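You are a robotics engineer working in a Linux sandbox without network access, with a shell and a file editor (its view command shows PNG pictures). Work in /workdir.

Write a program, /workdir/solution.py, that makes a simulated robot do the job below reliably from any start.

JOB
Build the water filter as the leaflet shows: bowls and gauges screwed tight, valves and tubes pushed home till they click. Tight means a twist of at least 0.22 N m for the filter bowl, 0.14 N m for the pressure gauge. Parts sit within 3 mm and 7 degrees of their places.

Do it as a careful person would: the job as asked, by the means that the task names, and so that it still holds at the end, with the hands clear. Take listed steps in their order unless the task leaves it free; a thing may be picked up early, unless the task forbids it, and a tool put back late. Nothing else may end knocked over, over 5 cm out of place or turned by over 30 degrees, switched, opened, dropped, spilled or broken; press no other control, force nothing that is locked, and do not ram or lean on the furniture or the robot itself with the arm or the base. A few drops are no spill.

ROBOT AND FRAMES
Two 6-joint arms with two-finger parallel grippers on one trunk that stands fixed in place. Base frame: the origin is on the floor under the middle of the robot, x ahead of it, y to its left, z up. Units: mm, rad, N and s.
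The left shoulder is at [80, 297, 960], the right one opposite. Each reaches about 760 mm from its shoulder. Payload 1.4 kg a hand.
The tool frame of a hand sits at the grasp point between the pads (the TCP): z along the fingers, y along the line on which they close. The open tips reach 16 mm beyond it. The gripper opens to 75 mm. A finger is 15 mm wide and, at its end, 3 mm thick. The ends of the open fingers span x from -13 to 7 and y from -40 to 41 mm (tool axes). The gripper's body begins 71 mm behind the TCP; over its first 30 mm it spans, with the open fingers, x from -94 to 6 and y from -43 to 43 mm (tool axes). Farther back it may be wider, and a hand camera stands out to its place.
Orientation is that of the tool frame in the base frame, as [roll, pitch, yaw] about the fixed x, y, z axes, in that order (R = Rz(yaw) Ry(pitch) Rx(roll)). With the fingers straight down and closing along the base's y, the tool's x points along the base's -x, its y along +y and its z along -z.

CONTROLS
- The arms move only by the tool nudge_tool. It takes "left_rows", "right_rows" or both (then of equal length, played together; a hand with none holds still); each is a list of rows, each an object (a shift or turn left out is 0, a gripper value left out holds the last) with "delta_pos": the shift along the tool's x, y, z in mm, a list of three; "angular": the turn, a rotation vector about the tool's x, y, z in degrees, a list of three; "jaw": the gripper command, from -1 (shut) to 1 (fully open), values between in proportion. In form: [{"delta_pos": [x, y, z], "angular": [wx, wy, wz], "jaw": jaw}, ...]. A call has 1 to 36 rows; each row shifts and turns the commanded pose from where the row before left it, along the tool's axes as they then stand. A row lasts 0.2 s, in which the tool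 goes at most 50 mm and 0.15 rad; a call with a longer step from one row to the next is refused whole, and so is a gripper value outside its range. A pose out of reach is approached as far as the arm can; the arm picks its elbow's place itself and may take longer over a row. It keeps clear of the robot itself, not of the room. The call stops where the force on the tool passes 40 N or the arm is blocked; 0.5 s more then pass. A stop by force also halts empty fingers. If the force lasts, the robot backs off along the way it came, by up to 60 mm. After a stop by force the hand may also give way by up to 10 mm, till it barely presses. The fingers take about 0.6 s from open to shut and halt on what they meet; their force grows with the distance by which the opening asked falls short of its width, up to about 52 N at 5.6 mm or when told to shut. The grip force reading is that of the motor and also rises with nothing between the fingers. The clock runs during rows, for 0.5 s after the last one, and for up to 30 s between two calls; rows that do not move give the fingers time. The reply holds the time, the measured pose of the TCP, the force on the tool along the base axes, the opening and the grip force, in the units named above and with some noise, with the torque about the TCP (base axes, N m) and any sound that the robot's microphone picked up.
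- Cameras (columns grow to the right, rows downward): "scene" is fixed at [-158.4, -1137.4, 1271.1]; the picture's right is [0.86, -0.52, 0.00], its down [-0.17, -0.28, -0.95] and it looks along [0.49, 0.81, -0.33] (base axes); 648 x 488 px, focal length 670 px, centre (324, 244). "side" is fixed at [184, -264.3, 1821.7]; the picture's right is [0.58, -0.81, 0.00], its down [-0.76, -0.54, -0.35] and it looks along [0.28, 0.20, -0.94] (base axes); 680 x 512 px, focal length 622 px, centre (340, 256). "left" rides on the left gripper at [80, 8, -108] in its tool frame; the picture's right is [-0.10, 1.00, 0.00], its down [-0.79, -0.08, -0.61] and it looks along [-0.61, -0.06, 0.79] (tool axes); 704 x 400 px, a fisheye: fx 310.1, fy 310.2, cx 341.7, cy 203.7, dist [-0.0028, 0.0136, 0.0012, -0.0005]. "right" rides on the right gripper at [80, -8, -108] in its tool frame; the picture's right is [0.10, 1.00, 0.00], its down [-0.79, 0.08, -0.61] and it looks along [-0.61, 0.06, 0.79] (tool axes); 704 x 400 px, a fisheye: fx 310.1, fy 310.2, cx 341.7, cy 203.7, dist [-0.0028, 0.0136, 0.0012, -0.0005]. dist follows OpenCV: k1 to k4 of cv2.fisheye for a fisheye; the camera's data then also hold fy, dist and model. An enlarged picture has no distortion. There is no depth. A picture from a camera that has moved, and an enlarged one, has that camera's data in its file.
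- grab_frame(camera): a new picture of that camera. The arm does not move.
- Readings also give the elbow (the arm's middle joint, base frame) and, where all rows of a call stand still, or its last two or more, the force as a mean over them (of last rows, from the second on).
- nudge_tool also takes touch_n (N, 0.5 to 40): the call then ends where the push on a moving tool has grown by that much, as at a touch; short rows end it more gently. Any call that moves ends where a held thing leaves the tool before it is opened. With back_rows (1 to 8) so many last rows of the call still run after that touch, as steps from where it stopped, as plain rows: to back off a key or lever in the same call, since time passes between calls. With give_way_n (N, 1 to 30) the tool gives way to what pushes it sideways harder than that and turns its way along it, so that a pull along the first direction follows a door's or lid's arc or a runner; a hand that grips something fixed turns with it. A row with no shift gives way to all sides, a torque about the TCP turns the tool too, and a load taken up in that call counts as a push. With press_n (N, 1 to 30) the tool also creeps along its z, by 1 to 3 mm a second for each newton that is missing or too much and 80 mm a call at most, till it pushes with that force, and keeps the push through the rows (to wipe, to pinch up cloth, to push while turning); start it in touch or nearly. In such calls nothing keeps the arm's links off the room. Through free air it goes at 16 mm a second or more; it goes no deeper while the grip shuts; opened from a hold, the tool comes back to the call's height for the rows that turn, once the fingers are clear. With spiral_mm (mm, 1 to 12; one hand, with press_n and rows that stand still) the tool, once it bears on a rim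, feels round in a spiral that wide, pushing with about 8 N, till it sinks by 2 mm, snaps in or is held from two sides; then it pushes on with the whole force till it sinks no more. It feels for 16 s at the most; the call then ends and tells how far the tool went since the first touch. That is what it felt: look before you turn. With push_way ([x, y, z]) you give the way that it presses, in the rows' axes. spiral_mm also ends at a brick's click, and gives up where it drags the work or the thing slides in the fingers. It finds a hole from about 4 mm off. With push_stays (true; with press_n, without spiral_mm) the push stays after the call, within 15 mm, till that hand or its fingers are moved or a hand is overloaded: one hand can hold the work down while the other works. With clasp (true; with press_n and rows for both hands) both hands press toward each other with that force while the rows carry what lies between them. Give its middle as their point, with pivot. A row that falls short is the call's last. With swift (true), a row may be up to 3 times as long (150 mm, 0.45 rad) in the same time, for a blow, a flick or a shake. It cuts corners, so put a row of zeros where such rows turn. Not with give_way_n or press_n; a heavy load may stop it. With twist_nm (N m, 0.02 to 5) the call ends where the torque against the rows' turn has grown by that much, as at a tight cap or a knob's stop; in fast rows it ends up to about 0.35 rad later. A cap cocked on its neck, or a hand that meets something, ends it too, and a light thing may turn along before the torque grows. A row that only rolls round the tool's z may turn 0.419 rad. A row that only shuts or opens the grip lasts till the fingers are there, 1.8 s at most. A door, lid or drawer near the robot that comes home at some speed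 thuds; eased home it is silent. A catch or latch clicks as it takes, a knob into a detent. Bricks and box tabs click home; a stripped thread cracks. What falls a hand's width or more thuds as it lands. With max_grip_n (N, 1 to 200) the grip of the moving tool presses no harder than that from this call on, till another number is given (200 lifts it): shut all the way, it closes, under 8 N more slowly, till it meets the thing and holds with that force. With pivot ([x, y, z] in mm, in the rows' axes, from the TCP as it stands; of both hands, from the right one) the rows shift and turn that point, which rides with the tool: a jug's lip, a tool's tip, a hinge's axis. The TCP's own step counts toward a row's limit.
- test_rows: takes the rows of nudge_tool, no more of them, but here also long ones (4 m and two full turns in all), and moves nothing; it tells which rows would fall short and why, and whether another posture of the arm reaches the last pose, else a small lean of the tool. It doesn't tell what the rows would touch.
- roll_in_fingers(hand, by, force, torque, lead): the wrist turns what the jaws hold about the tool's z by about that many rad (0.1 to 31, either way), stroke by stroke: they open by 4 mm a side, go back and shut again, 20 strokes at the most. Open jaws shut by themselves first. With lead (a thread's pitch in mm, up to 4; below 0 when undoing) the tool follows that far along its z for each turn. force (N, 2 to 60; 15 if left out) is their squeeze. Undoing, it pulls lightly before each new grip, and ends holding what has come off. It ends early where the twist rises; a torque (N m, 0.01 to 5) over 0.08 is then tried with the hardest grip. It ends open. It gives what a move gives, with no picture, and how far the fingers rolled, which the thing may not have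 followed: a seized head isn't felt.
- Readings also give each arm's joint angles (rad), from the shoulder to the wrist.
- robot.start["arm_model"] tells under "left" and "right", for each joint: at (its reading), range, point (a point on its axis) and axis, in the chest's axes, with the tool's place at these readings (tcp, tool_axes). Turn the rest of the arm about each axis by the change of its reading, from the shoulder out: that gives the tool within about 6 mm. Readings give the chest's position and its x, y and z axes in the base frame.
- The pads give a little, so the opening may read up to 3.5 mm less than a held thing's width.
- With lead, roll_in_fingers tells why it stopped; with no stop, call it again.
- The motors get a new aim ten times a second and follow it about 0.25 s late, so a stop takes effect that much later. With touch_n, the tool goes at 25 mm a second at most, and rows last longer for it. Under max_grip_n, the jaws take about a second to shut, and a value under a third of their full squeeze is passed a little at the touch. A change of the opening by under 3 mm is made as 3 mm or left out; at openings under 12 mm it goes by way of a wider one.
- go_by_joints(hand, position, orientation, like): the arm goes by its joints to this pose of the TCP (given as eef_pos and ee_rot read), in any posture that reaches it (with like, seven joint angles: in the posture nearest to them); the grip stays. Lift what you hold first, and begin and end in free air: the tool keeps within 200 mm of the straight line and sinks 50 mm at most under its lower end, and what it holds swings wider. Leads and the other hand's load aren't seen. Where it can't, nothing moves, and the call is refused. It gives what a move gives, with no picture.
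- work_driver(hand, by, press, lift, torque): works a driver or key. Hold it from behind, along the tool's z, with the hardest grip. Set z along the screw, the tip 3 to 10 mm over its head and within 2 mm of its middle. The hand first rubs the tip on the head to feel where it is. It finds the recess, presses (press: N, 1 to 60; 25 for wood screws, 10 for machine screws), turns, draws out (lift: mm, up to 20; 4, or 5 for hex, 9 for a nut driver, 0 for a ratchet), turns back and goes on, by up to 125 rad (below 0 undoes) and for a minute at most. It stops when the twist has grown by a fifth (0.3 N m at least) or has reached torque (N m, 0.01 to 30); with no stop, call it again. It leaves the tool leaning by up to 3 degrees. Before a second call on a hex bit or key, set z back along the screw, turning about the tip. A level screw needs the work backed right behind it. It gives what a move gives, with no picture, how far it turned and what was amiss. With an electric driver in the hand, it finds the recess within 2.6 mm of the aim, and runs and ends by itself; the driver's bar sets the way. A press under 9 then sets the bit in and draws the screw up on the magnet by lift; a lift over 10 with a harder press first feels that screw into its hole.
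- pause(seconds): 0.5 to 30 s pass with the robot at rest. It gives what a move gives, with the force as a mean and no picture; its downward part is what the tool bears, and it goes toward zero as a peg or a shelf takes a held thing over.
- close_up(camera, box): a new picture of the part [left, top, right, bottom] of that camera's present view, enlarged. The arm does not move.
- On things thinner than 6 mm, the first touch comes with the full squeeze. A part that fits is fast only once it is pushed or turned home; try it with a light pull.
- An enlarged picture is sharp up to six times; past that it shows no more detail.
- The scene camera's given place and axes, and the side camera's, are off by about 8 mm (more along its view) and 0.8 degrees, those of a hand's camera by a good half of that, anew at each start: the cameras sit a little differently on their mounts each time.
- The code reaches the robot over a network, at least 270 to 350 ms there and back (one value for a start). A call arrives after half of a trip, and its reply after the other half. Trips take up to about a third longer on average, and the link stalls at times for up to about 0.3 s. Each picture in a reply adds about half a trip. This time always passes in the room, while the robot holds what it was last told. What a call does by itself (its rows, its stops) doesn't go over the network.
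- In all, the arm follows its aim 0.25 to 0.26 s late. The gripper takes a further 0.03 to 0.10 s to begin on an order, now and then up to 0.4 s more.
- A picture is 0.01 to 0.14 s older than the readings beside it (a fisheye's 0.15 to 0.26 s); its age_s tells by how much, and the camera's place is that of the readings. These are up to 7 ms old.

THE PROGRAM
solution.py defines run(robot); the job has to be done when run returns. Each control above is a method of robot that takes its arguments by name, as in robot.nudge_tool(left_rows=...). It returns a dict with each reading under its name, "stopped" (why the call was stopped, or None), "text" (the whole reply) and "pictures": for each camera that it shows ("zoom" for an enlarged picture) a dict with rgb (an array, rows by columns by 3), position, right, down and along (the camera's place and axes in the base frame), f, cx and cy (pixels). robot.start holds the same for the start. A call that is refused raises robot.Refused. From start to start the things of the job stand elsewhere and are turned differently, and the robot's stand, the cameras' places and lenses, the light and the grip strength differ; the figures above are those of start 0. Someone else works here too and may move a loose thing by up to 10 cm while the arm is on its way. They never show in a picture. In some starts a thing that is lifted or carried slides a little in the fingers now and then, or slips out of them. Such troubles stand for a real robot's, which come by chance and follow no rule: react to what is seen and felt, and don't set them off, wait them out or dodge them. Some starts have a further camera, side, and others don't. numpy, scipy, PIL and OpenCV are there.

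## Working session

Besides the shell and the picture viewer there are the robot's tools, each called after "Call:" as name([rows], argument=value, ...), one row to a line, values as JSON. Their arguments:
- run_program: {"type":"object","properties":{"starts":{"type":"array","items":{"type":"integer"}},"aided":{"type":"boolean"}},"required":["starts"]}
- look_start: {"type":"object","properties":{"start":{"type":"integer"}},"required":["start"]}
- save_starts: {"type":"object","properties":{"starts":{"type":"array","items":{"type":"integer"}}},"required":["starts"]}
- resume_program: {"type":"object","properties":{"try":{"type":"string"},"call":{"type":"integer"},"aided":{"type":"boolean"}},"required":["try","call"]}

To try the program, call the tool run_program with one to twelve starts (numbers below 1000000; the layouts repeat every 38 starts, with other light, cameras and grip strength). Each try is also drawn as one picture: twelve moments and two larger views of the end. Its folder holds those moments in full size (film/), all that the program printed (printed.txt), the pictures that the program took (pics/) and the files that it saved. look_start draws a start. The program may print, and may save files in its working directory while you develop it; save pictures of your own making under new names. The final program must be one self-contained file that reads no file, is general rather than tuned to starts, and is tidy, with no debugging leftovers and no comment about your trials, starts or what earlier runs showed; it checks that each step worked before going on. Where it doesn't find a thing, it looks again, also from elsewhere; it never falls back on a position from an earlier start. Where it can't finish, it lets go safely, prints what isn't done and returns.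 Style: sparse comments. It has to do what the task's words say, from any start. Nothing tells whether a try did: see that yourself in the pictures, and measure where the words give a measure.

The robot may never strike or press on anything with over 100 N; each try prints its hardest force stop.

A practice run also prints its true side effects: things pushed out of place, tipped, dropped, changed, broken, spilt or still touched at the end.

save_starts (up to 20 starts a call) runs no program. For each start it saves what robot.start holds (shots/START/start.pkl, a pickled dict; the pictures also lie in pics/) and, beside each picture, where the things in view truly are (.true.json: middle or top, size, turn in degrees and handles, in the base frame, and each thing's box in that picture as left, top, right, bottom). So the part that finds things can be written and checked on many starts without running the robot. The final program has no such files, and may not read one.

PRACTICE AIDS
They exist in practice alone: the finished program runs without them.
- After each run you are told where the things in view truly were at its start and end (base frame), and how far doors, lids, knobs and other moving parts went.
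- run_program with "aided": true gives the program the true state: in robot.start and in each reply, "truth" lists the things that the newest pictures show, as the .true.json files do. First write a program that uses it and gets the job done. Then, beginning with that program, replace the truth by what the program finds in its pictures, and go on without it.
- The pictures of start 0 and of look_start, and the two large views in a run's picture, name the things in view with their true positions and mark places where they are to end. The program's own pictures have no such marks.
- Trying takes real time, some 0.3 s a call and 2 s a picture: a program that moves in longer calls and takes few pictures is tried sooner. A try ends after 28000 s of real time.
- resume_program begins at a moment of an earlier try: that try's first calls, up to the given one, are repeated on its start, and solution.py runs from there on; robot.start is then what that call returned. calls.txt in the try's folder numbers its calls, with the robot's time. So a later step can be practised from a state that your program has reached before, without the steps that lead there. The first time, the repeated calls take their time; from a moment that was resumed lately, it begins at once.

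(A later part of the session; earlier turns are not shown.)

```bash
cd /workdir/dev; cat p0_base.py p1_vision.py
```

```text
"""Builds the water filter: gaskets, cartridges, bowls, gauges, valves, tubes. Units are mm, rad and N."""
import collections
import contextlib
import copy
import functools
import itertools

import cv2
import numpy as np
from scipy.spatial import ConvexHull
from scipy.spatial.transform import Rotation

DEG = np.pi / 180
X, Y, Z = np.eye(3)
BENCH_X, BENCH_Y = (-255, 295), (-550, 550)


class Trouble(Exception):
    """A step did not work out; the caller looks again and retries."""


# ---------------------------------------------------------------- poses

def unit(v):
    v = np.asarray(v, float)
    return v / np.maximum(np.linalg.norm(v, axis=-1, keepdims=True), 1e-12)


def norm(v):
    return np.linalg.norm(v, axis=-1)


def wrap(a):
    return (a + np.pi) % (2 * np.pi) - np.pi


def shift(x=0.0, y=0.0, z=0.0):
    p = np.stack(np.broadcast_arrays(x, y, z), -1)
    T = np.tile(np.eye(4), p.shape[:-1] + (1, 1))
    T[..., :3, 3] = p
    return T


def turn(axis, a):
    a = np.asarray(a, float)
    i, j = (axis + 1) % 3, (axis + 2) % 3
    T = np.tile(np.eye(4), a.shape + (1, 1))
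    T[..., i, i] = T[..., j, j] = np.cos(a)
    T[..., j, i], T[..., i, j] = np.sin(a), -np.sin(a)
    return T


def rx(a):
    return turn(0, a)


def ry(a):
    return turn(1, a)


def rz(a):
    return turn(2, a)


def inv(T):
    return np.linalg.inv(T)


def apply(T, p):
    return np.asarray(p, float) @ np.swapaxes(T[..., :3, :3], -1, -2) + (T[:3, 3] if T.ndim == 2 else T[..., None, :3, 3])


def motion(d, pivot=(0, 0, 0)):
    """The pose change of a shift d[:3] and a rotation vector d[3:] about the pivot."""
    T = np.tile(np.eye(4), d.shape[:-1] + (1, 1))
    T[..., :3, :3] = Rotation.from_rotvec(d[..., 3:]).as_matrix()
    T[..., :3, 3] = d[..., :3] + pivot - T[..., :3, :3] @ pivot
    return T


def between(A, B):
    """Shift and rotation vector, in outer axes, that take pose A to pose B."""
    turned = Rotation.from_matrix(B[..., :3, :3] @ np.swapaxes(A[..., :3, :3], -1, -2))
    return np.concatenate([B[..., :3, 3] - A[..., :3, 3], turned.as_rotvec()], -1)


def moved(T, d):
    return motion(np.asarray(d, float), T[:3, 3]) @ T


def spread(mm, deg, axes=None):
    """Covariance of a pose change, from standard deviations along the given axes."""
    S = np.diag(np.r_[np.broadcast_to(mm, 3), np.broadcast_to(deg, 3) * DEG] ** 2.0)
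    if axes is None:
        return S
    B = np.kron(np.eye(2), axes[:3, :3])
    return B @ S @ B.T


def grid(*axes):
    return [a.ravel() for a in np.meshgrid(*axes, indexing='ij')]


# ---------------------------------------------------------------- shapes

# log(red / green), log(blue / green), log(brightness)
PAINT = {k: np.array(v) for k, v in dict(
    white=(0, 0, 5.25), steel=(0, 0.02, 4.6), grey=(-0.01, 0.04, 4.9), dark=(0.05, -0.05, 3.3), bench=(0.2, -0.23, 4.55),
    wood=(0.16, -0.27, 4.9), blue=(-0.25, 0.45, 4.15), azure=(-0.42, 0.6, 4.35), red=(1.05, -0.15, 4.1),
    rubber=(0.82, -0.17, 4.4), green=(-0.66, -0.48, 3.9), copper=(0.53, -0.57, 4.25), brass=(0.2, -0.61, 4.6),
    glass=(-0.04, 0.08, 4.35), case=(0.12, -0.19, 4.2), nut=(0.36, -0.95, 3.9),
    paper=(0.03, -0.04, 4.8), any=(0.08, -0.09, 4.6)).items()}
WEIGHT, SHADE, FAINT = np.array([1, 1, 0.25], np.float32), (0.1, -0.05), 0.2


class Rod:
    """A cylinder or ring along z; seen tells how plainly its edges show."""

    def __init__(self, r, z0, z1, paint, at=(0, 0), bore=0.0, seen=1):
        self.r, self.z0, self.z1, self.bore, self.seen = r, z0, z1, bore, seen
        self.at, self.paint = np.array([*at, 0.0]), PAINT[paint]
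        self.middle, self.radius = self.at + Z * (z0 + z1) / 2, np.hypot(r, (z1 - z0) / 2)

    def hit(self, eye, rays):
        o = eye - self.at
        a = rays[:, 0] ** 2 + rays[:, 1] ** 2 + 1e-12
        mid = -(rays[:, :2] @ o[:2]) / a
        miss = o[:2] @ o[:2] - a * mid ** 2
        half = np.sqrt(np.maximum(self.r ** 2 - miss, 0) / a)
        ends = (np.array([[self.z0], [self.z1]]) - o[2]) / (rays[:, 2] + 1e-12)
        near, far = np.maximum(mid - half, ends.min(0)), np.minimum(mid + half, ends.max(0))
        if self.bore:
            half = np.sqrt(np.maximum(self.bore ** 2 - miss, 0) / a)
            near = np.where(abs(near - mid) < half, mid + half, near)
        return np.where((near < far) & (near > 0), near, np.inf)

    def outline(self, eye, step):
        """Points on edges that may show, with their tangents and outward directions."""
        parts = []
        for r, side in ((self.r, 1), (self.bore, -1)):
            if r:
                a = np.linspace(0, 2 * np.pi, int(np.clip(6.3 * r / step, 16, 72)), endpoint=False)
                out = np.c_[np.cos(a), np.sin(a), 0 * a]
                parts += [np.c_[self.at + r * out + z * Z, np.cross(Z, out), side * out] for z in (self.z0, self.z1)]
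        o, length = eye - self.at, self.z1 - self.z0
        if norm(o[:2]) > self.r and length > 3:
            n = int(np.clip(length / step, 4, 30))
            z = self.z0 + (np.arange(n)[:, None] + 0.5) / n * length
            for side in (1, -1):
                a = np.arctan2(o[1], o[0]) + side * np.arccos(self.r / norm(o[:2]))
                out = np.array([np.cos(a), np.sin(a), 0])
                parts.append(np.c_[self.at + self.r * out + z * Z, np.tile(np.r_[Z, out], (n, 1))])
        return np.vstack(parts)

    def gap(self, p):
        a = np.hypot(p[..., 0] - self.at[0], p[..., 1] - self.at[1]) - self.r
        b = np.maximum(self.z0 - p[..., 2], p[..., 2] - self.z1)
        return np.hypot(np.maximum(a, 0), np.maximum(b, 0)) + np.minimum(np.maximum(a, b), 0)


class Block:
    """A convex solid given by its corners."""

    def __init__(self, corners, paint, seen=1):
        c = self.corners = np.array(corners, float)
        hull = ConvexHull(c)
        self.planes = np.unique(hull.equations.round(5), axis=0)
        self.paint, self.seen, self.edges = PAINT[paint], seen, []
        self.middle = c.mean(0)
        self.radius = norm(c - self.middle).max()
        for i, others in enumerate(hull.neighbors):
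            for k, j in enumerate(others):
                m, n = hull.equations[[i, j], :3]
                if i < j and m @ n < 0.9999:
                    self.edges.append((*c[np.delete(hull.simplices[i], k)], m, n))

    def hit(self, eye, rays):
        rate = rays @ self.planes[:, :3].T + 1e-12
        t = -(self.planes @ np.r_[eye, 1]) / rate
        near, far = np.where(rate < 0, t, -np.inf).max(1), np.where(rate > 0, t, np.inf).min(1)
        return np.where((near < far) & (near > 0), near, np.inf)

    def outline(self, eye, step):
        parts = [np.zeros((0, 9))]
        for a, b, m, n in self.edges:
            if ((eye - a) @ m) * ((eye - a) @ n) < 0:
                k = int(np.clip(norm(b - a) / step, 2, 40))
                u = (np.arange(k)[:, None] + 0.5) / k
                parts.append(np.c_[a + u * (b - a), np.tile(np.r_[unit(b - a), m + n], (k, 1))])
        return np.vstack(parts)

    def gap(self, p):
        return (p @ self.planes[:, :3].T + self.planes[:, 3]).max(-1)


def box(x, y, z, paint, seen=1):
    return Block(list(itertools.product(x, y, z)), paint, seen)


class Body:
    """Solids that share one pose; the hull is what must not be touched."""

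    def __init__(self, solids, T=None, hull=None):
        self.solids, self.T, self.hull = solids, T, hull or solids
        self.middle = np.mean([s.middle for s in self.hull], 0)
        self.radius = max(norm(s.middle - self.middle) + s.radius for s in self.hull)

    def at(self, T):
        return Body(self.solids, T, self.hull)

    @property
    def centre(self):
        return apply(self.T, self.middle)

    def gap(self, points):
        p = apply(inv(self.T), points)
        return np.min([s.gap(p) for s in self.hull], 0)


def cast(eye, rays, bodies, ground='bench'):
    """Distance and paint of what each ray meets first, and whether it passes through glass."""
    depth = np.where(rays[:, 2] < 0, (-5 - eye[2]) / np.minimum(rays[:, 2], -1e-6), 1e6)
    end = eye + rays * depth[:, None]
    inside = (end[:, :1] > BENCH_X[0]) & (end[:, :1] < BENCH_X[1]) & (abs(end[:, 1:2]) < BENCH_Y[1])
    paint, glass, depth = np.where(inside, PAINT[ground], PAINT['any']), np.full(len(rays), np.inf), depth + 30
    for body in bodies:
        v = body.centre - eye
        some = np.flatnonzero(v @ v - (rays @ v) ** 2 < body.radius ** 2)
        if len(some):
            o, d = apply(inv(body.T), eye), rays[some] @ body.T[:3, :3]
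            for solid in body.solids:
                t = solid.hit(o, d)
                if solid.paint is PAINT['glass']:
                    glass[some] = np.minimum(glass[some], t)
                else:
                    nearer = t < depth[some]
                    depth[some[nearer]], paint[some[nearer]] = t[nearer], solid.paint
    return depth, paint, glass < depth


# ---------------------------------------------------------------- seeing

def tint(rgb):
    v = np.log(rgb + np.float32(8))
    return np.stack([v[..., 0] - v[..., 1], v[..., 2] - v[..., 1], (v[..., 0] + v[..., 1] + v[..., 2]) / 3], -1)


def sample(image, uv):
    uv = np.ascontiguousarray(uv, np.float32)
    return cv2.remap(image, uv, None, cv2.INTER_LINEAR, borderMode=cv2.BORDER_REPLICATE)


def hue_miss(seen, paint):
    """Squared distance of tints from a paint, whose colour may fade in the shade."""
    a, b = (seen[..., k] - paint[..., k] for k in (0, 1))
    u, v = (SHADE[k] - paint[..., k] for k in (0, 1))
    fade = np.clip((a * u + b * v) / (u * u + v * v), 0, np.clip(paint[..., 2] - seen[..., 2], 0, 0.65))
    return (a - fade * u) ** 2 + (b - fade * v) ** 2


def leeway(paint):
    """Strong colours vary more, and so does the hue of a dark one."""
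    return 0.25 * norm(paint[..., :2]) + 0.12 * (paint[..., 2] < 3.6)


def likeness(inner, outer, paint, behind):
    """How well (0 to 1) the tints on both sides of an edge fit the expected ones."""
    want, got = ((paint - behind) * WEIGHT).astype(np.float32), (inner - outer) * WEIGHT
    along = np.einsum('...i,...i->...', got, want)
    size = np.sqrt(np.einsum('...i,...i->...', got, got)) + 1e-6
    full, slack = norm(want), (0.14 + 1.2 * leeway(paint)) ** 2
    # between like paints any step will do
    way = np.where(full < FAINT, 0.7, np.clip(along / (full * size + 1e-9), 0, 1))
    return way * np.minimum(size / (0.55 * np.maximum(full, 0.06)), 1) * np.exp(-hue_miss(inner, paint) / (2 * slack))


def closeness(seen, paint):
    """How well (0 to 1) tints suit a paint."""
    slack = 0.09 + leeway(paint)
    return np.exp(-hue_miss(seen, paint) / (2 * slack ** 2) - (seen[..., 2] - paint[..., 2]) ** 2 / 0.9).astype(np.float32)


class Fit:
    """A pose change about a pivot, the share and number of edge points that agree, and its information."""

    def __init__(self, step=np.zeros(6), share=0.0, count=0, info=np.zeros((6, 6)), pull=np.zeros(6)):
        self.step, self.share, self.count, self.info, self.pull = step, share, count, info, pull
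        self.strain = step @ (pull - info @ step)


class View:
    """An undistorted picture and the pose of its camera."""

    def __init__(self, picture, T, balance=1.0, ground='bench'):
        self.ground, self.contrast = ground, FAINT
        self.f, self.centre, self.T = picture['f'], np.array([picture['cx'], picture['cy']]), T
        self.rgb, self.balance = cv2.GaussianBlur(picture['rgb'].astype(np.float32), (0, 0), 0.8), 1.0
        self.size = np.array(self.rgb.shape[1::-1])
        self.recolour(balance)

    def recolour(self, gains):
        self.rgb, self.balance = self.rgb * np.float32(gains), self.balance * gains
        self.tint = tint(self.rgb)

    def pixel(self, points):
        p = apply(inv(self.T), points)
        return self.centre + self.f * p[..., :2] / np.maximum(p[..., 2:], 1.0)

    def shows(self, uv, border=4):
        return np.all((uv > border) & (uv < self.size - 1 - border), -1)

    def rays(self, uv):
        d = (np.asarray(uv, float) - self.centre) / self.f
        return unit(np.concatenate([d, np.ones_like(d[..., :1])], -1) @ self.T[:3, :3].T)

    def on_level(self, uv, z):
        d = self.rays(uv)
        return self.T[:3, 3] + d * (z - self.T[2, 3]) / np.minimum(d[..., 2:], -1e-3)

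    def edges(self, bodies, others, spacing=6):
        """The bodies' visible edges: points, outward directions, their paint and the paint behind."""
        eye, rows = self.T[:3, 3], [np.zeros((0, 13))]
        for body in bodies:
            o, R = apply(inv(body.T), eye), body.T[:3, :3]
            for solid in body.solids:
                if solid.seen:
                    e = solid.outline(o, spacing * norm(o - solid.middle) / self.f)
                    rows.append(np.c_[apply(body.T, e[:, :3]), e[:, 3:6] @ R.T, e[:, 6:] @ R.T,
                                      np.tile([*solid.paint, solid.seen], (len(e), 1))])
        rows = np.vstack(rows)
        points, tangent, out, paint, seen = np.split(rows[self.shows(self.pixel(rows[:, :3]))], [3, 6, 9, 12], 1)
        far = norm(points - eye)
        side = unit(np.cross(points - eye, tangent))
        side *= np.sign(np.sum(side * out, 1))[:, None]
        beside = points + side * np.maximum(0.5, 1.5 * far / self.f)[:, None]
        rays = unit(np.vstack([beside, points - 0.002 * side]) - eye)
        depth, behind, veiled = cast(eye, rays, [*bodies, *others], self.ground)
        depth, behind, veiled = depth.reshape(2, -1), behind[:len(points)], veiled.reshape(2, -1, 1)
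        behind = np.where(veiled[0], 0.3 * behind + 0.7 * PAINT['glass'], behind)
        keep = (depth[0] > far - 4) & (depth[1] > far - 3) & ~veiled[1, :, 0] & (norm((paint - behind) * WEIGHT * seen) > self.contrast)
        return points[keep], side[keep], paint[keep], behind[keep]

    def flow(self, points, pivot):
        """Pixel motion of points for small pose changes about the pivot."""
        R = self.T[:3, :3]
        p = (points - self.T[:3, 3]) @ R
        A = (R.T[:2] - p[:, :2, None] / p[:, 2, None, None] * R.T[2]) * (self.f / p[:, 2, None, None])
        return np.concatenate([A, np.cross((points - pivot)[:, None], A)], 2)

    def match(self, uv, normal, paint, behind, width):
        inner, outer = sample(self.tint, uv - width * normal), sample(self.tint, uv + width * normal)
        return likeness(inner, outer, paint, behind) * self.shows(uv, 1)

    def search(self, bodies, others, pivot, prior):
        """A coarse pose change, found by sampling the prior and narrowing down."""
        points, side, paint, behind = self.edges(bodies, others)
        if len(points) < 10:
            return np.zeros(6)
        rng = np.random.default_rng(0)
        some = rng.permutation(len(points))[:160]
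        points, side, paint, behind = points[some], side[some], paint[some], behind[some]
        uv, J = self.pixel(points), self.flow(points, pivot)
        normal = unit(self.pixel(points + 0.1 * side) - uv)
        root = np.linalg.cholesky(prior + 1e-12 * np.eye(6))
        reach = np.sqrt(np.mean(np.sum((J @ root) ** 2, 2)))
        best, scale, count = np.zeros((1, 6)), 1.2, 2500
        while True:
            tries = np.vstack([best, best[rng.integers(len(best), size=count)]
                               + scale * rng.standard_normal((count, 6)) @ root.T])
            at = uv + (tries @ J.reshape(-1, 6).T).reshape(len(tries), -1, 2)
            score = self.match(at, normal, paint, behind, np.clip(0.4 * reach * scale, 2.5, 10)).mean(1)
            score -= 0.002 * np.sum(np.linalg.solve(root, tries.T) ** 2, 0)
            best, scale, count = tries[np.argsort(-score)[:12]], scale * 0.55, 600
            if reach * scale < 1.5:
                return best[0]

    def offsets(self, points, side, paint, behind, reach):
        """How far (pixels, outward) the picture's edges lie from the expected ones, and how alike they are."""
        uv = self.pixel(points)
        normal = unit(self.pixel(points + 0.1 * side) - uv)
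        s = np.arange(-reach - 4, reach + 4.1)
        line, along = uv[:, None] + s[:, None] * normal[:, None], normal[:, None, ::-1] * [1, -1]
        rgb = sum(sample(self.rgb, line + k * along) for k in (-1, 0, 1)) / 3
        t = tint(rgb)
        like = likeness(t[:, 1:-7], t[:, 7:-1], paint[:, None], behind[:, None])
        slope = rgb[:, 2:] - rgb[:, :-2]
        sharp = norm((t[:, 5:-3] - t[:, 3:-5]) * WEIGHT)
        k = np.argmax(like ** 2 * np.sqrt(sharp) * np.exp(-0.5 * (s[4:-4] / reach) ** 2), 1)
        i = np.arange(len(k))
        near = k[:, None] + np.arange(7)
        rise = np.einsum('nkc,nc->nk', slope[i[:, None], near], rgb[i, k + 7] - rgb[i, k + 1])
        rise = np.maximum(rise - 0.35 * rise.max(1, keepdims=True), 0) + 1e-9
        return np.sum(rise * s[near + 1], 1) / rise.sum(1), like[i, k], normal

    def agreement(self, body, others):
        """How many of the body's edge points should show, and how many do."""
        edges = self.edges([body], others, 3)
        if len(edges[0]) == 0:
            return 0, 0.0
        off, like, _ = self.offsets(*edges, 4)
        return len(off), np.sum(np.minimum(2 * like, 1) * np.exp(-off ** 2 / 6))

    def cover(self, body, others):
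        """What share of the body is in view, and how well the colours there suit it."""
        eye, u = self.T[:3, 3], np.linspace(-1, 1, 44)
        ahead = unit(body.centre - eye)
        side = unit(np.cross(ahead, self.T[:3, 1]))
        points = body.centre + body.radius * np.c_[*grid(u, u)] @ [side, np.cross(ahead, side)]
        rays, uv = unit(points - eye), self.pixel(points)
        (own, paint, glass), bare = cast(eye, rays, [body]), cast(eye, rays, [])[0]
        depth, _, veiled = cast(eye, rays, others)
        whole = (own < bare) & ~glass
        shown = whole & (own < depth + 3) & ~veiled & self.shows(uv)
        if shown.sum() < 10:
            return 0.0, 0.0
        return shown.sum() / whole.sum(), np.minimum(1.5 * closeness(sample(self.tint, uv[None, shown])[0], paint[shown]), 1).mean()

    def unexplained(self, bodies):
        """Where (0 to 1) the picture shows something else than these bodies."""
        seen = self.tint[2::4, 2::4]
        v, u = grid(*(2 + 4.0 * np.arange(n) for n in seen.shape[:2]))
        eye, rays = self.T[:3, 3], self.rays(np.c_[u, v])
        depth, paint, _ = cast(eye, rays, bodies)
        known = (depth < cast(eye, rays, [])[0]) * np.minimum(2 * closeness(seen.reshape(-1, 3), paint), 1)
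        return cv2.resize(1 - cv2.dilate(known.reshape(seen.shape[:2]), np.ones((3, 3))), tuple(self.size))

    def fit(self, bodies, others, pivot, prior):
        """The common pose change that lays the bodies' edges onto the picture's."""
        d = self.search(bodies, others, pivot, prior)
        stiff = inv(prior + 1e-12 * np.eye(6))
        for reach in (9, 6, 4, 3):
            change = motion(d, pivot)
            points, side, paint, behind = self.edges([b.at(change @ b.T) for b in bodies], others)
            if len(points) < 10:
                return Fit()
            off, like, normal = self.offsets(points, side, paint, behind, reach)
            J = np.einsum('ni,nij->nj', normal, self.flow(points, pivot + d[:3]))
            step, swell = np.zeros(6), 0.0
            for soft in np.maximum(reach * np.array([0.6, 0.4, 0.25, 0.2]), 0.7):
                w = (like > 0.25) * like / (1 + ((off - J @ step - swell) / soft) ** 2) ** 2 / 2.0
                # all edges may also seem a little swollen or shrunk
                share = w / (w.sum() + 1 / 0.3 ** 2)
                A = w[:, None] * J - np.outer(share, w @ J)
                step = np.linalg.solve(A.T @ J + stiff, A.T @ off - stiff @ d)
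                swell = share @ (off - J @ step)
            d = d + step
        good = (abs(off - J @ step - swell) < 1.3 + 0.2 * self.f / norm(points - self.T[:3, 3])) & (like > 0.35)
        return Fit(d, good.mean(), int(good.sum()), A.T @ J, (A.T @ J + stiff) @ d)
```

```bash
cd /workdir/dev; cat p2_kin.py p3_things.py p4_arm.py
```

```text
# ---------------------------------------------------------------- arm geometry

UPPER, FORE, BEND, WRIST, SHOULDER = 264.0, 252.3, 0.2403, 74.0, 20.0
TOOL = np.array([44.0, 0, 166.4])
# the elbow stays bent: a nearly straight arm aims badly
LOW = np.array([-1.75, -1.5, 0.56, -1.536, -1.53, -2.059])
HIGH = np.array([1.75, 2.0, 3.0, 1.536, 1.53, 2.059])
AXES = np.array([Z, Y, Y, Y, -X, -Z])
MASSES = [(1, 1.47, (0, 0, 130)), (2, 0.98, (0, 0, 125)), (3, 0.47, (-40, 0, 60)), (4, 0.37, (0, 0, 35)), (5, 0.7, (0, 0, 80))]


def chain(base, q):
    """The six joint frames and the tool frame."""
    q = np.moveaxis(np.asarray(q, float), -1, 0)
    links = [rz(q[0]), shift(SHOULDER) @ ry(q[1]), shift(z=UPPER) @ ry(q[2] - BEND), shift(z=FORE) @ ry(q[3] + BEND),
             shift(z=WRIST) @ rx(-q[4]), rz(-q[5]), shift(*TOOL)]
    return list(itertools.accumulate(links, np.matmul, initial=base))[1:]


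def solve(base, T):
    """Joint angles for tool poses; out of reach, those of the stretched arm."""
    T = inv(base) @ T
    w = T[..., :3, 3] - T[..., :3, :3] @ TOOL
    q0 = np.arctan2(w[..., 1], w[..., 0])
    R = rz(-q0) @ T
    pitch = np.arctan2(R[..., 0, 2], R[..., 2, 2]) % (2 * np.pi)
    r, z = norm(w[..., :2]) - SHOULDER - WRIST * np.sin(pitch), w[..., 2] - WRIST * np.cos(pitch)
    elbow = np.arccos(np.clip((r * r + z * z - UPPER ** 2 - FORE ** 2) / (2 * UPPER * FORE), -1, 1))
    q1 = np.arctan2(r, z) - np.arctan2(FORE * np.sin(elbow), UPPER + FORE * np.cos(elbow))
    return np.stack([q0, q1, elbow + BEND, pitch - q1 - elbow - BEND, np.arcsin(np.clip(R[..., 1, 2], -1, 1)),
                     np.arctan2(-R[..., 1, 0], R[..., 1, 1])], -1)


def slack(q):
    """How far the joints are from their limits."""
    return np.minimum(q - LOW, HIGH - q).min(-1)


def weight_torques(frames):
    return np.array([sum(9.81e-3 * m * np.cross(apply(frames[k], c) - F[:3, 3], -Z) @ F[:3, :3] @ AXES[j]
                         for k, m, c in MASSES if k >= j) for j, F in enumerate(frames[:6])])


def aim(heading, tilt, spin=0.0):
    """A tool orientation: fingers down, then tilted toward the heading with the camera underneath."""
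    return rz(heading) @ ry(np.pi - tilt) @ rz(spin)


def camera_mount(side):
    along = unit([-80, -8 * side, 104])
    right = unit(np.array([-0.0985 * side, 1, 0]) - along * (along @ [-0.0985 * side, 1, 0]))
    T = shift(80, 8 * side, -108)
    T[:3, :3] = np.c_[right, np.cross(along, right), along]
    return T


# ---------------------------------------------------------------- the things, in the manifold's frame (z = 0 on the bench)

DECK, NECK_TOP, NOZZLE_TOP, STUB_TOP, STUD_TOP = 30.0, 49.4, 64.5, 49.7, 40.8
NECKS = [(8.5, 80), (8.5, 0), (8.5, -80)]
STUDS = [(29.2, 148), (29.2, -148)]
STUBS = [(-32.7, 148), (-32.7, -148)]

MANIFOLD = Body([box((-55, 55), (-175, 175), (4, DECK), 'white', 0), box((-57.3, 57.3), (-179.5, 179.5), (1, 4), 'steel')]
                + [box((-12, 12), (y, y * 203 / 175), (0, 7), 'steel', 0) for y in (175, -175)]
                + [Rod(20.7, DECK, NECK_TOP, 'white', p) for p in NECKS]
                + [Rod(5.6, NECK_TOP, NOZZLE_TOP - 1.2, 'blue', p) for p in NECKS]
                + [Rod(6.08, DECK, STUB_TOP, 'copper', p) for p in STUBS]
                + [Rod(4.86, DECK, STUD_TOP - 2, 'brass', p) for p in STUDS], np.eye(4))
LEAFLET = Body([Block([(x, y, z) for y in (-210, 210) for x, z in ((0, 0), (150, 261), (152, 260), (3, 0))], 'white')], None,
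               [Block([(x, y, z) for y in (-214, 214) for x, z in ((-4, 0), (148, 265), (205, 265), (205, 0))], 'white')])
WALL = Body([], np.eye(4), [box((BENCH_X[1], 400), (-900, 900), (0, 900), 'any')])
STAND = [box((-150, 40), (-100, 100), (700, 1400), 'any'), box((-150, 190), (-470, 470), (600, 850), 'any'),
         *(Rod(55, 850, 1000, 'any', (60, y)) for y in (300, -300))]
RACK = Body([box((-21, 21), (-124, 124), (0, 5), 'wood', 0)]
            + [box((7 * s, 14.5 * s), (-124, 124), (4, 12), 'wood', 0) for s in (1, -1)])
STUMP = Body([Rod(17, 0, 20, 'wood', seen=0)])
HOLDER = Body([box((-50, 50), (-17, 17), (0, 20), 'wood', 0)])


def level(x, y):
    """The height of the bench, or of the manifold's deck, at a place."""
    return DECK * ((abs(x) < 55) & (abs(y) < 175))


HEADINGS = np.arange(24) * 15 * DEG


class Kind(Body):
    """A sort of part, standing on its z = 0 end.

    rests: poses in which it can be found, the usual one first; probes: (x, y, z, toward the eye, sideways, weight, paint) to spot it by;
    grips: (height, width, tilts in degrees, how far the grasp point stays short of the axis).
    """

    def __init__(self, name, solids, hull, rests, probes, grips, force=200.0, round=True):
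        super().__init__(solids, None, hull)
        self.name, self.rests, self.probes, self.force, self.round = name, rests, probes, force, round
        self.height = max(s.z1 for s in self.hull if isinstance(s, Rod))
        grips = np.array([(h, w, t * DEG, b) for h, w, tilts, b in grips for t in tilts])
        self.levels, self.widths, self.tilts, short = grips.T
        self.grasps = shift(z=self.levels[:, None]) @ aim(HEADINGS, self.tilts[:, None]) @ shift(z=-short[:, None])


def lying(radius, height, roll=0.0, tilt=90.0):
    return shift(z=radius) @ ry(tilt * DEG) @ rz(roll * DEG) @ shift(z=-height / 2)


def disc(r, z, paint, weight=1.0):
    return [(r * np.cos(a), r * np.sin(a), z, 0, 0, weight, paint) for a in np.arange(6) * 60 * DEG]


def flank(r, heights, paint):
    return [(0, 0, z, *probe, paint) for z in heights for probe in ((r, 0, 1), (0, r + 7, -0.4), (0, -r - 7, -0.4))]


def cartridge(name, paint):
    solids = [Rod(17.5, 0, 5.5, 'grey'), Rod(17.5, 5.5, 80, paint), Rod(17.5, 80, 85, 'grey'), Rod(8.75, 84, 85.1, paint)]
    return Kind(name, solids, [Rod(17.5, 0, 85, paint)], [shift(), lying(17.5, 85)],
                flank(17.5, (15, 30, 45, 60, 72), paint) + disc(13, 85, 'grey'),
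                [(68, 35, range(-60, 91, 10), 2), (55, 35, range(-90, 91, 15), 2)])


def valve(name, paint):
    solids = [Rod(13, 0, 18, paint), Rod(13, 18, 30, 'nut'), Rod(13, 30, 48, paint),
              box((-20.2, -17), (-3.4, 3.4), (12.2, 37.8), paint)]
    return Kind(name, solids, [Rod(13, 0, 48, paint), box((-20.5, -12), (-3.6, 3.6), (12, 38), paint)],
                [lying(13, 48, -120), lying(13, 48, 120), shift()], flank(13, (5, 13, 35, 43), paint) + flank(13, [24], 'nut'),
                [(38, 26, range(-60, 71, 10), 5), (42, 26, [*range(-60, 71, 5), -90, 90], 11), (8, 26, range(110, 251, 20), 11)], round=False)


def tube(name, paint):
    return Kind(name, [Rod(6.2, 0, 75, paint)], None, [shift(z=4), lying(6.3, 75)], flank(6.2, (28, 40, 52, 64, 72), paint),
                [(62, 12.5, range(-60, 91, 10), 3), (48, 12.5, range(0, 91, 10), 3), (55, 12.5, range(-70, 91, 20), 11),
                 (55, 12.5, (70, 80, 100, 110), 13), (55, 12.5, (60, 120, 130, 140, 150), 15.5)])


GASKET = Kind('gasket', [Rod(28, 0, 6, 'rubber', bore=21.9)], None, [shift(z=12), shift()], disc(25, 6, 'rubber') + disc(11, 6, 'rubber', -0.7),
              [(3, 56, range(0, 51, 5), 10), (11, 56, range(10, 51, 10), 8)], force=6.0)
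CARTRIDGES = [cartridge('sediment cartridge', 'paper'), cartridge('carbon cartridge', 'dark'),
              cartridge('polishing cartridge', 'green')]
BOWL = Kind('bowl', [Rod(28, 0, 15.7, 'blue', bore=22.2), Rod(24, 15.7, 103.5, 'glass', seen=0), Rod(25.9, 103.5, 107.8, 'blue'),
                     Rod(16.9, 107.8, 127, 'blue')],
            [Rod(28, 0, 15.7, 'blue'), Rod(26, 15.7, 108.5, 'blue'), Rod(17, 108.5, 127, 'blue')], [lying(27, 127), shift()],
            flank(28, (4, 12), 'blue') + flank(17, (114, 123), 'blue') + flank(22, (40, 60, 80), 'glass'),
            [(124, 34, range(-90, 91, 10), 8), (88, 52, range(-100, 101, 10), 3), (64, 52, range(-150, 151, 15), 11),
             (8, 56, range(100, 261, 10), 8)])
GAUGE = Kind('gauge', [Rod(12.2, 0, 14, 'nut'), Rod(18.5, 14, 33.9, 'case', seen=9), Rod(20, 15.5, 32.5, 'case', seen=9),
                       Rod(17.72, 33.95, 34, 'white')], [Rod(13, 0, 14, 'nut'), Rod(20, 14, 34, 'case')],
             [shift(), lying(20, 34), lying(17.9, 34, tilt=59), shift(z=34) @ rx(np.pi)],
             disc(9, 34, 'white') + disc(27, 34, 'white', -0.7) + flank(12, (3, 7, 11), 'nut'),
             [(26, 40, range(-50, 66, 5), 8), (23, 40, range(75, 301, 15), 8), (19, 40, range(110, 251, 10), 11)])
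VALVES = [valve('inlet valve', 'red'), valve('outlet valve', 'azure')]
TUBES = [tube('inlet tube', 'red'), tube('outlet tube', 'azure')]


class Part(Body):
    """One loose part; T is None while its place is not known; home is how it last rested, taken and gripped how it lay in the hand."""

    def __init__(self, kind):
        super().__init__(kind.solids, None, kind.hull)
        self.kind, self.home, self.taken, self.gripped = kind, kind.rests[0], None, None
        self.doubt, self.sure = 0.0, kind.round
        self.fallen = self.fast = self.fitted = False


# ---------------------------------------------------------------- the hand

# z, back edge x, inner and outer y beyond the half opening
FINGER = np.array([(16, -5.8, 0, 2.6), (-10.5, -25.8, 0, 7.2), (-55, -72, 4.7, 25.5)])
FRONT = 6.5


@functools.lru_cache(8)
def hand_body(gap):
    def section(z, back, inner, outer):
        return [(FRONT, inner, z), (FRONT, outer, z), (back, inner, z), (back, inner + 2, z)]
    fingers = [Block((np.array(section(*a) + section(*b)) + Y * gap / 2) * [1, s, 1], 'dark')
               for s in (1, -1) for a, b in zip(FINGER, FINGER[1:])]
    return Body(fingers + [box((-94, 6), (-55, 55), (-100, -56), 'dark', 0)])


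@functools.lru_cache(32)
def hand_balls(gap, side):
    """Balls (x, y, z, radius) in the tool frame that cover the hand and its camera."""
    balls = []
    for z in (16, 10, 3, -4, -10.5, -22, -33, -44, -55):
        back, inner, outer = (np.interp(-z, -FINGER[:, 0], FINGER[:, k]) for k in (1, 2, 3))
        for u in np.linspace(0, 1, min(int((FRONT - back) / 8) + 2, 5)):
            for y in (inner, outer + u * (inner + 2 - outer))[:1 if u == 1 else 2]:
                balls += [(FRONT + u * (back - FRONT), s * (gap / 2 + y), z, 0) for s in (1, -1)]
    balls += [(x, s * (gap / 2 + 25), z, 1) for x in np.linspace(-95, FRONT, 9) for z in (-56, -68) for s in (1, -1)]
    balls += [(x, y, -74, 18) for x in (-79, -56, -32, -9) for y in (-36, -12, 12, 36)]
    balls += [(-44, 0, z, 42) for z in (-105, -135, -165)] + [(-85, 0, -166, 36)]
    return np.array(balls + [(80, 8 * side, -108, 21), (88, 8 * side, -119, 21), (45, 0, -108, 14), (15, 0, -105, 18)])


@functools.cache
def part_balls(kind):
    """Points on a part's hull."""
    rings = [(s.r * np.cos(a), s.r * np.sin(a), z, 0) for s in kind.hull if isinstance(s, Rod)
             for z in np.linspace(s.z0, s.z1, int((s.z1 - s.z0) / 25) + 2) for a in np.arange(8) * 45 * DEG]
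    return np.array(rings + [(*c, 0) for s in kind.hull if isinstance(s, Block) for c in s.corners])


def clearance(centres, radii, bodies, floor=0.0, far=25.0):
    """For each row of ball centres, the least distance to the bodies and the floor (at most far)."""
    points, size = centres.reshape(-1, 3), np.broadcast_to(radii, centres.shape[:-1]).ravel()
    gap = np.minimum(points[:, 2] - floor - size, far)
    square, largest = np.einsum('ij,ij->i', points, points), size.max(initial=0)
    for body in bodies:
        c = body.centre
        near = np.flatnonzero(square - 2 * points @ c + c @ c < (body.radius + far + largest) ** 2)
        if len(near):
            gap[near] = np.minimum(gap[near], body.gap(points[near]) - size[near])
    return gap.reshape(centres.shape[:-1]).min(-1)


# ---------------------------------------------------------------- one arm

BASE, OFFSET, SAG, LASH, PLAY, MOUNT = (slice(6 * k, 6 * k + 6) for k in range(6))
PLAY_SD = np.array([0.09, 0.07, 0.07, 0.12, 0.12, 0.12]) * DEG
FRICTION = np.array([0, 0.12, 0.12, 0.55, 0.42, 0.52]) * DEG
STIFFNESS = np.array([330, 250, 250, 10, 10, 10]) * 1000.0
OPEN = 75.0


def read_pose(reply, name):
    T = shift(*reply[name + '_eef_pos'])
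    T[:3, :3] = Rotation.from_euler('xyz', reply[name + '_ee_rot']).as_matrix()
    return T


class Arm:
    """Moves one arm and keeps learning, from its camera, where it truly is.

    The state x holds the error of the base, joint offsets, sag, backlash, passing play and the camera's mount.
    """

    def __init__(self, robot, name):
        self.robot, self.name, self.side = robot, name, 1 if name == 'left' else -1
        self.nominal, self.mount = shift(60, 300 * self.side, 960), camera_mount(self.side)
        self.lens, self.balance = robot.start['pictures'][name], 1.0
        self.load, self.clicks, self.snags, self.skews = None, 0, [], []
        self.x = np.zeros(36)
        self.x[SAG], self.x[LASH] = np.array([0, 0, 0, 0.35, 0.7, 0]) * DEG, np.array([-0.1, -0.04, 0, 0, -0.04, -0.04]) * DEG
        self.P = np.diag(np.r_[50, 110, 10, np.r_[0.4, 0.4, 4, 1.5, 1.5, 1.5, 3, 3, 3, 0.02, 0.08, 0.08, 0.4, 0.6, 0.6, [0.07] * 6] * DEG,
                               PLAY_SD, 5, 5, 5, [0.6 * DEG] * 3] ** 2)
        self.q, self.lean = solve(self.nominal, read_pose(robot.start, name)), np.zeros(6)
        self.command, self.drift = self.q, 0.0
        self.note(robot.start)

    def note(self, reply):
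        self.reply, self.gap = reply, reply[self.name + '_finger_gap']
        self.clicks += any(sound in str(reply.get('heard')) for sound in ('snap', 'click'))
        self.feel(read_pose(reply, self.name))
        self.squeeze, self.borne = reply[self.name + '_grasp_force'], reply[self.name + '_contact_force'][2]
        if self.load and (self.gap < 5 or 'left the tool' in str(reply.get('stopped')) and self.squeeze < 3):
            part = self.load[0]
            part.home, part.fallen, self.load, self.command = self.T @ self.load[1], True, None, self.q
            raise Trouble(f'the {part.kind.name} slipped out of the fingers')

    def feel(self, T):
        q = solve(self.nominal, T)
        keep = np.ones(36)
        keep[PLAY] = np.exp(-np.minimum(abs(q - self.q), 0.15) / 0.4 - norm(q - self.q) / 0.8)
        self.x, self.P = self.x * keep, self.P * np.outer(keep, keep)
        self.P[PLAY, PLAY] += np.diag((1 - keep[PLAY] ** 2) * PLAY_SD ** 2)
        self.lean = np.clip(self.lean + (q - self.q) / (0.15 * DEG), -1, 1)
        self.q, self.torques = q, weight_torques(chain(self.nominal, q))

    # ---- where it is

    def base(self, x):
        return motion(x[..., BASE]) @ shift(-540, 0, -740) @ self.nominal

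    def bias(self, x):
        return x[..., OFFSET] + x[..., PLAY] + x[..., SAG] * self.torques + x[..., LASH] * self.lean

    def frames(self, q):
        return chain(self.base(self.x), q + self.bias(self.x))

    def joints(self, T):
        return solve(self.base(self.x), T) - self.bias(self.x)

    @property
    def T(self):
        return self.frames(self.q)[-1]

    @property
    def stand(self):
        return Body([], self.base(self.x) @ inv(self.nominal), STAND)

    def eye(self, x):
        return self.mount @ motion(x[..., MOUNT])

    def camera(self, x):
        return chain(self.base(x), self.q + self.bias(x))[-1] @ self.eye(x)

    def seeming(self, camera, believed, pivot, x):
        """How the scene seems moved about the pivot if the state is x, and the derivative of that."""
        d = between(shift(*pivot), believed @ inv(camera(x + 1e-5 * np.eye(37, 36, -1))) @ shift(*pivot))
        return d[0], (d[1:] - d[0]).T / 1e-5

    def doubt(self, view, pivot):
        H = self.seeming(self.camera, view.T, pivot, self.x)[1]
        return H @ self.P @ H.T

    def learn(self, view, pivot, fit, noise, camera=None):
        """Takes in a fit. Returns the share of its pose change that is put down to the noise."""
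        camera, x = camera or self.camera, self.x
        for _ in range(3):
            d, H = self.seeming(camera, view.T, pivot, x)
            K = inv(np.eye(6) + fit.info @ (H @ self.P @ H.T + noise))
            gain = K @ (fit.pull - fit.info @ (d + H @ (self.x - x)))
            x = self.x + self.P @ H.T @ gain
        P = self.P - self.P @ H.T @ K @ fit.info @ H @ self.P
        self.x, self.P, view.T = x, (P + P.T) / 2, camera(x)
        return noise @ gain

    def look(self, points):
        """An enlarged picture that holds these points."""
        p = apply(inv(self.camera(self.x)), points)
        xy = np.clip(p[:, :2] / np.maximum(p[:, 2:], 1), (-1.3, -1.7), (1.3, 0.6))
        middle = np.clip((xy.min(0) + xy.max(0)) / 2, -0.65, 0.65)
        half = np.clip(abs(xy - middle).max(), 0.2, 1.1)
        ends = middle + np.array([[-half, 0], [half, 0]])
        uv = ends * (self.lens['f'] * np.arctan(norm(ends)) / norm(ends))[:, None] + [self.lens['cx'], self.lens['cy']]
        height, width = self.lens['rgb'].shape[:2]
        row = int(np.clip(uv[:, 1].mean(), 16, height - 16))
        box = [int(max(uv[0, 0], 0)), row - 15, int(min(uv[1, 0], width)), row + 15]
        picture = self.robot.close_up(camera=self.name, box=box)['pictures']['zoom']
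        # the picture's place keeps a steady offset from the readings, unless the arm was still moving
        self.skews.append(picture['position'] - (chain(self.nominal, self.q)[-1] @ self.mount)[:3, 3])
        if norm(self.skews[-1] - np.median(self.skews[-7:], 0)) > 1.8:
            self.note(self.robot.pause(seconds=0.5))
            picture = self.robot.close_up(camera=self.name, box=box)['pictures']['zoom']
        return View(picture, self.camera(self.x), self.balance)

    def own(self):
        """What of the arm shows in its pictures."""
        return [hand_body(self.gap).at(self.T)] + ([self.load[0].at(self.T @ self.load[1])] if self.load else [])

    def balls(self, q, gap=None, carried=None):
        """Centres and radii of balls that cover the forearm, the hand and what it carries."""
        F = self.frames(q)
        local = hand_balls(self.gap if gap is None else gap, self.side).copy()
        local[:, 3] += 0.025 * np.maximum(norm(local[:, :3]) - 25, 0)
        if carried:
            points = part_balls(carried[0].kind)
            local = np.vstack([local, np.c_[apply(carried[1], points[:, :3]), points[:, 3]]])
        arm = [apply(F[3], [(0, 0, 0), (0, 0, 40)]), apply(F[2], [(0, 0, z) for z in (60, 130, 190)])]
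        return np.concatenate([apply(F[-1], local[:, :3]), *arm], -2), np.r_[local[:, 3], [50] * 5]

    # ---- moving

    def play(self, path, gap=None, free=True, **options):
        """Sends joint aims as rows. Returns why the call was stopped, if it was."""
        # aims out of reach are drawn in toward the shoulder
        path = path + np.outer(np.maximum(LOW[2] - 0.06 - np.array(path)[:, 2], 0), [0, -0.49, 1, -0.51, 0, 0])
        lead_in = np.linspace(self.command, path[0], int(norm(path[0] - self.command) / 0.15) + 1, endpoint=False)
        poses = chain(self.nominal, [*lead_in, *path])[-1]
        steps = between(np.eye(4), inv(poses[:-1]) @ poses[1:])
        jaw = {} if gap is None else {'jaw': float(np.clip(2 * gap / OPEN - 1, -1, 1))}
        rows = [{'delta_pos': d[:3].tolist(), 'angular': (d[3:] / DEG).tolist(), **jaw} for d in steps]
        before = self.q
        for k in range(0, len(rows), 36):
            self.note(self.robot.nudge_tool(**{self.name + '_rows': rows[k:k + 36]}, **options))
            if self.reply['stopped']:
                self.command, self.drift = self.q, 0.0
                return self.reply['stopped']
        self.command = path[-1]
        if free:
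            # the aim is only known by the lag that friction allows, and each move lands a little at random
            held = np.clip(self.command - self.q, -FRICTION, FRICTION)
            off = self.q + np.where(abs(self.q - before) > 0.3 * DEG, FRICTION * self.lean, held) - self.command
            off *= max(0.5, 1 - 0.4 * DEG / (norm(off) + 1e-9))
            self.command, self.drift = self.command + off, self.drift + off

    def paced(self, waypoints, speed):
        """Joint aims along the waypoints, at most speed mm a row, that lead by the friction's lag."""
        path = np.vstack([np.linspace(a, b, 9)[1:] for a, b in zip([self.q, *waypoints], waypoints)])
        path = np.vstack([self.q, path])
        poses = chain(self.nominal, path)[-1]
        d = between(poses[:-1], poses[1:])
        turned = np.maximum(norm(d[:, 3:]), abs(np.diff(path, axis=0)).max(1))
        s = np.r_[0, np.cumsum(np.maximum(norm(d[:, :3]) / speed, turned / min(0.11, speed / 150)) + 1e-9)]
        ease = min(s[-1], 2.0)
        u = np.arange(int(s[-1] + ease) + 2) / int(s[-1] + ease + 1) * (s[-1] + ease)
        rate = np.minimum(np.minimum(u[1:] + u[:-1], 2 * (s[-1] + ease) - u[1:] - u[:-1]) / (2 * ease), 1)
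        at = np.r_[0, np.cumsum(rate)] / rate.sum() * s[-1]
        aims = np.array([np.interp(at, s, joint) for joint in path.T]).T
        behind = aims[np.maximum(np.arange(1, len(aims)) - 3, 0)]
        return aims[1:] + FRICTION * np.tanh((aims[1:] - behind) / (0.1 * DEG))

    def follow(self, waypoints, speed=36.0, **options):
        aims = self.paced(waypoints, speed)
        return self.play([*aims, aims[-1]], **options)

    def line(self, goal, speed=10.0, **options):
        T = self.T
        d = between(T, goal)
        count = int(norm(d[:3]) / 15 + norm(d[3:]) / 0.1) + 1
        return self.follow([self.joints(moved(T, d * (k + 1) / count)) for k in range(count)], speed, **options)

    def grip(self, force):
        self.play([self.command], 0.0, max_grip_n=force)
        self.play([self.command] * 2)

    def relax(self, gap=None):
        self.play([self.q] * 2, gap)

    def rates(self, q, point):
        """How a point (tool frame) moves and the tool turns with each joint."""
        T = self.frames(q + 1e-4 * np.eye(7, 6, -1))[-1] @ shift(*point)
        return between(T[0], T[1:]) / 1e-4

    def lead(self, q, point, force, twist=0.0):
        """How far the aims must lead the soft joints to bear down on the point and twist clockwise (N m) about it."""
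        return -self.rates(q, point)[:, [2, 5]] @ [force, 1000 * twist] / STIFFNESS

    def twist(self, point):
        """The torque that holds the tool back from turning clockwise about the vertical through the point."""
        lever = -self.T[:3, :3] @ point / 1000
        return (self.reply[self.name + '_torque'] + np.cross(lever, self.reply[self.name + '_contact_force']))[2]

    def hop(self, goal, point, back, **options):
        """Backs off by a vector and comes onto the goal anew, which lands better than a small step does."""
        q = self.joints(goal)
        up = self.joints(shift(*back) @ goal) - q
        swings = abs(up) > FRICTION
        # wrist joints that friction would hold are left alone, and the big joints make up for them
        idle = ~swings & (abs(q - self.q) < 1.5 * FRICTION)
        q = np.where(idle, self.q, q)
        J = self.rates(q, point)[:3, :3]
        q[:3] += np.linalg.solve(J @ J.T + 200 * np.eye(3), J @ apply(goal - self.frames(q)[-1], point))
        lag = np.where(idle, self.command - self.q, FRICTION * np.sign(np.where(swings, -up, q - self.q)))
        # the joints of a stretched arm have farther to go, and get more time
        top, time = q + up + np.where(swings, -lag, lag), max(1.0, abs(up).max() / norm(back) / 0.0035)
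        down = np.linspace(1, 0, int(time * (norm(back) / 3 + 3)))[1:, None] ** 1.5
        aims = [*np.linspace(self.command, top, int(2 * time) + 1)[1:], top, *(q + lag + down * up), q + lag]
        self.feel(chain(self.nominal, q + up)[-1])
        return self.play(aims, **options)

    def ease(self, held_back):
        """Gives up a move that should have been free and has met something."""
        if held_back or self.borne > 14:
            self.command = self.command - self.drift
            self.relax()
            raise Trouble('the hand is held back')

    def settle(self, goal, tolerance, point=(0, 0, 0), rise=9.0):
        """Corrects until that point of the tool is within the tolerance."""
        if norm((self.frames(self.joints(goal))[-1] - goal)[:3, 3]) > 3:
            raise Trouble('the place is out of reach')
        back, last, self.drift = rise * (Z if self.load else -goal[:3, 2]), np.inf, 0.0
        for _ in range(7):
            d = between(self.T @ shift(*point), goal @ shift(*point))
            if norm(d[:3] * [1, 1, 0.6]) < tolerance and norm(d[3:]) < (0.9 + 0.4 * tolerance) * DEG:
                break
            far = norm(d[:3]) > 8 or norm(d[3:]) > 4 * DEG
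            self.ease(norm(d[:3]) > max(10, 0.7 * last) or (self.line(goal) if far else self.hop(goal, point, back)))
            last = norm(d[:3])
```

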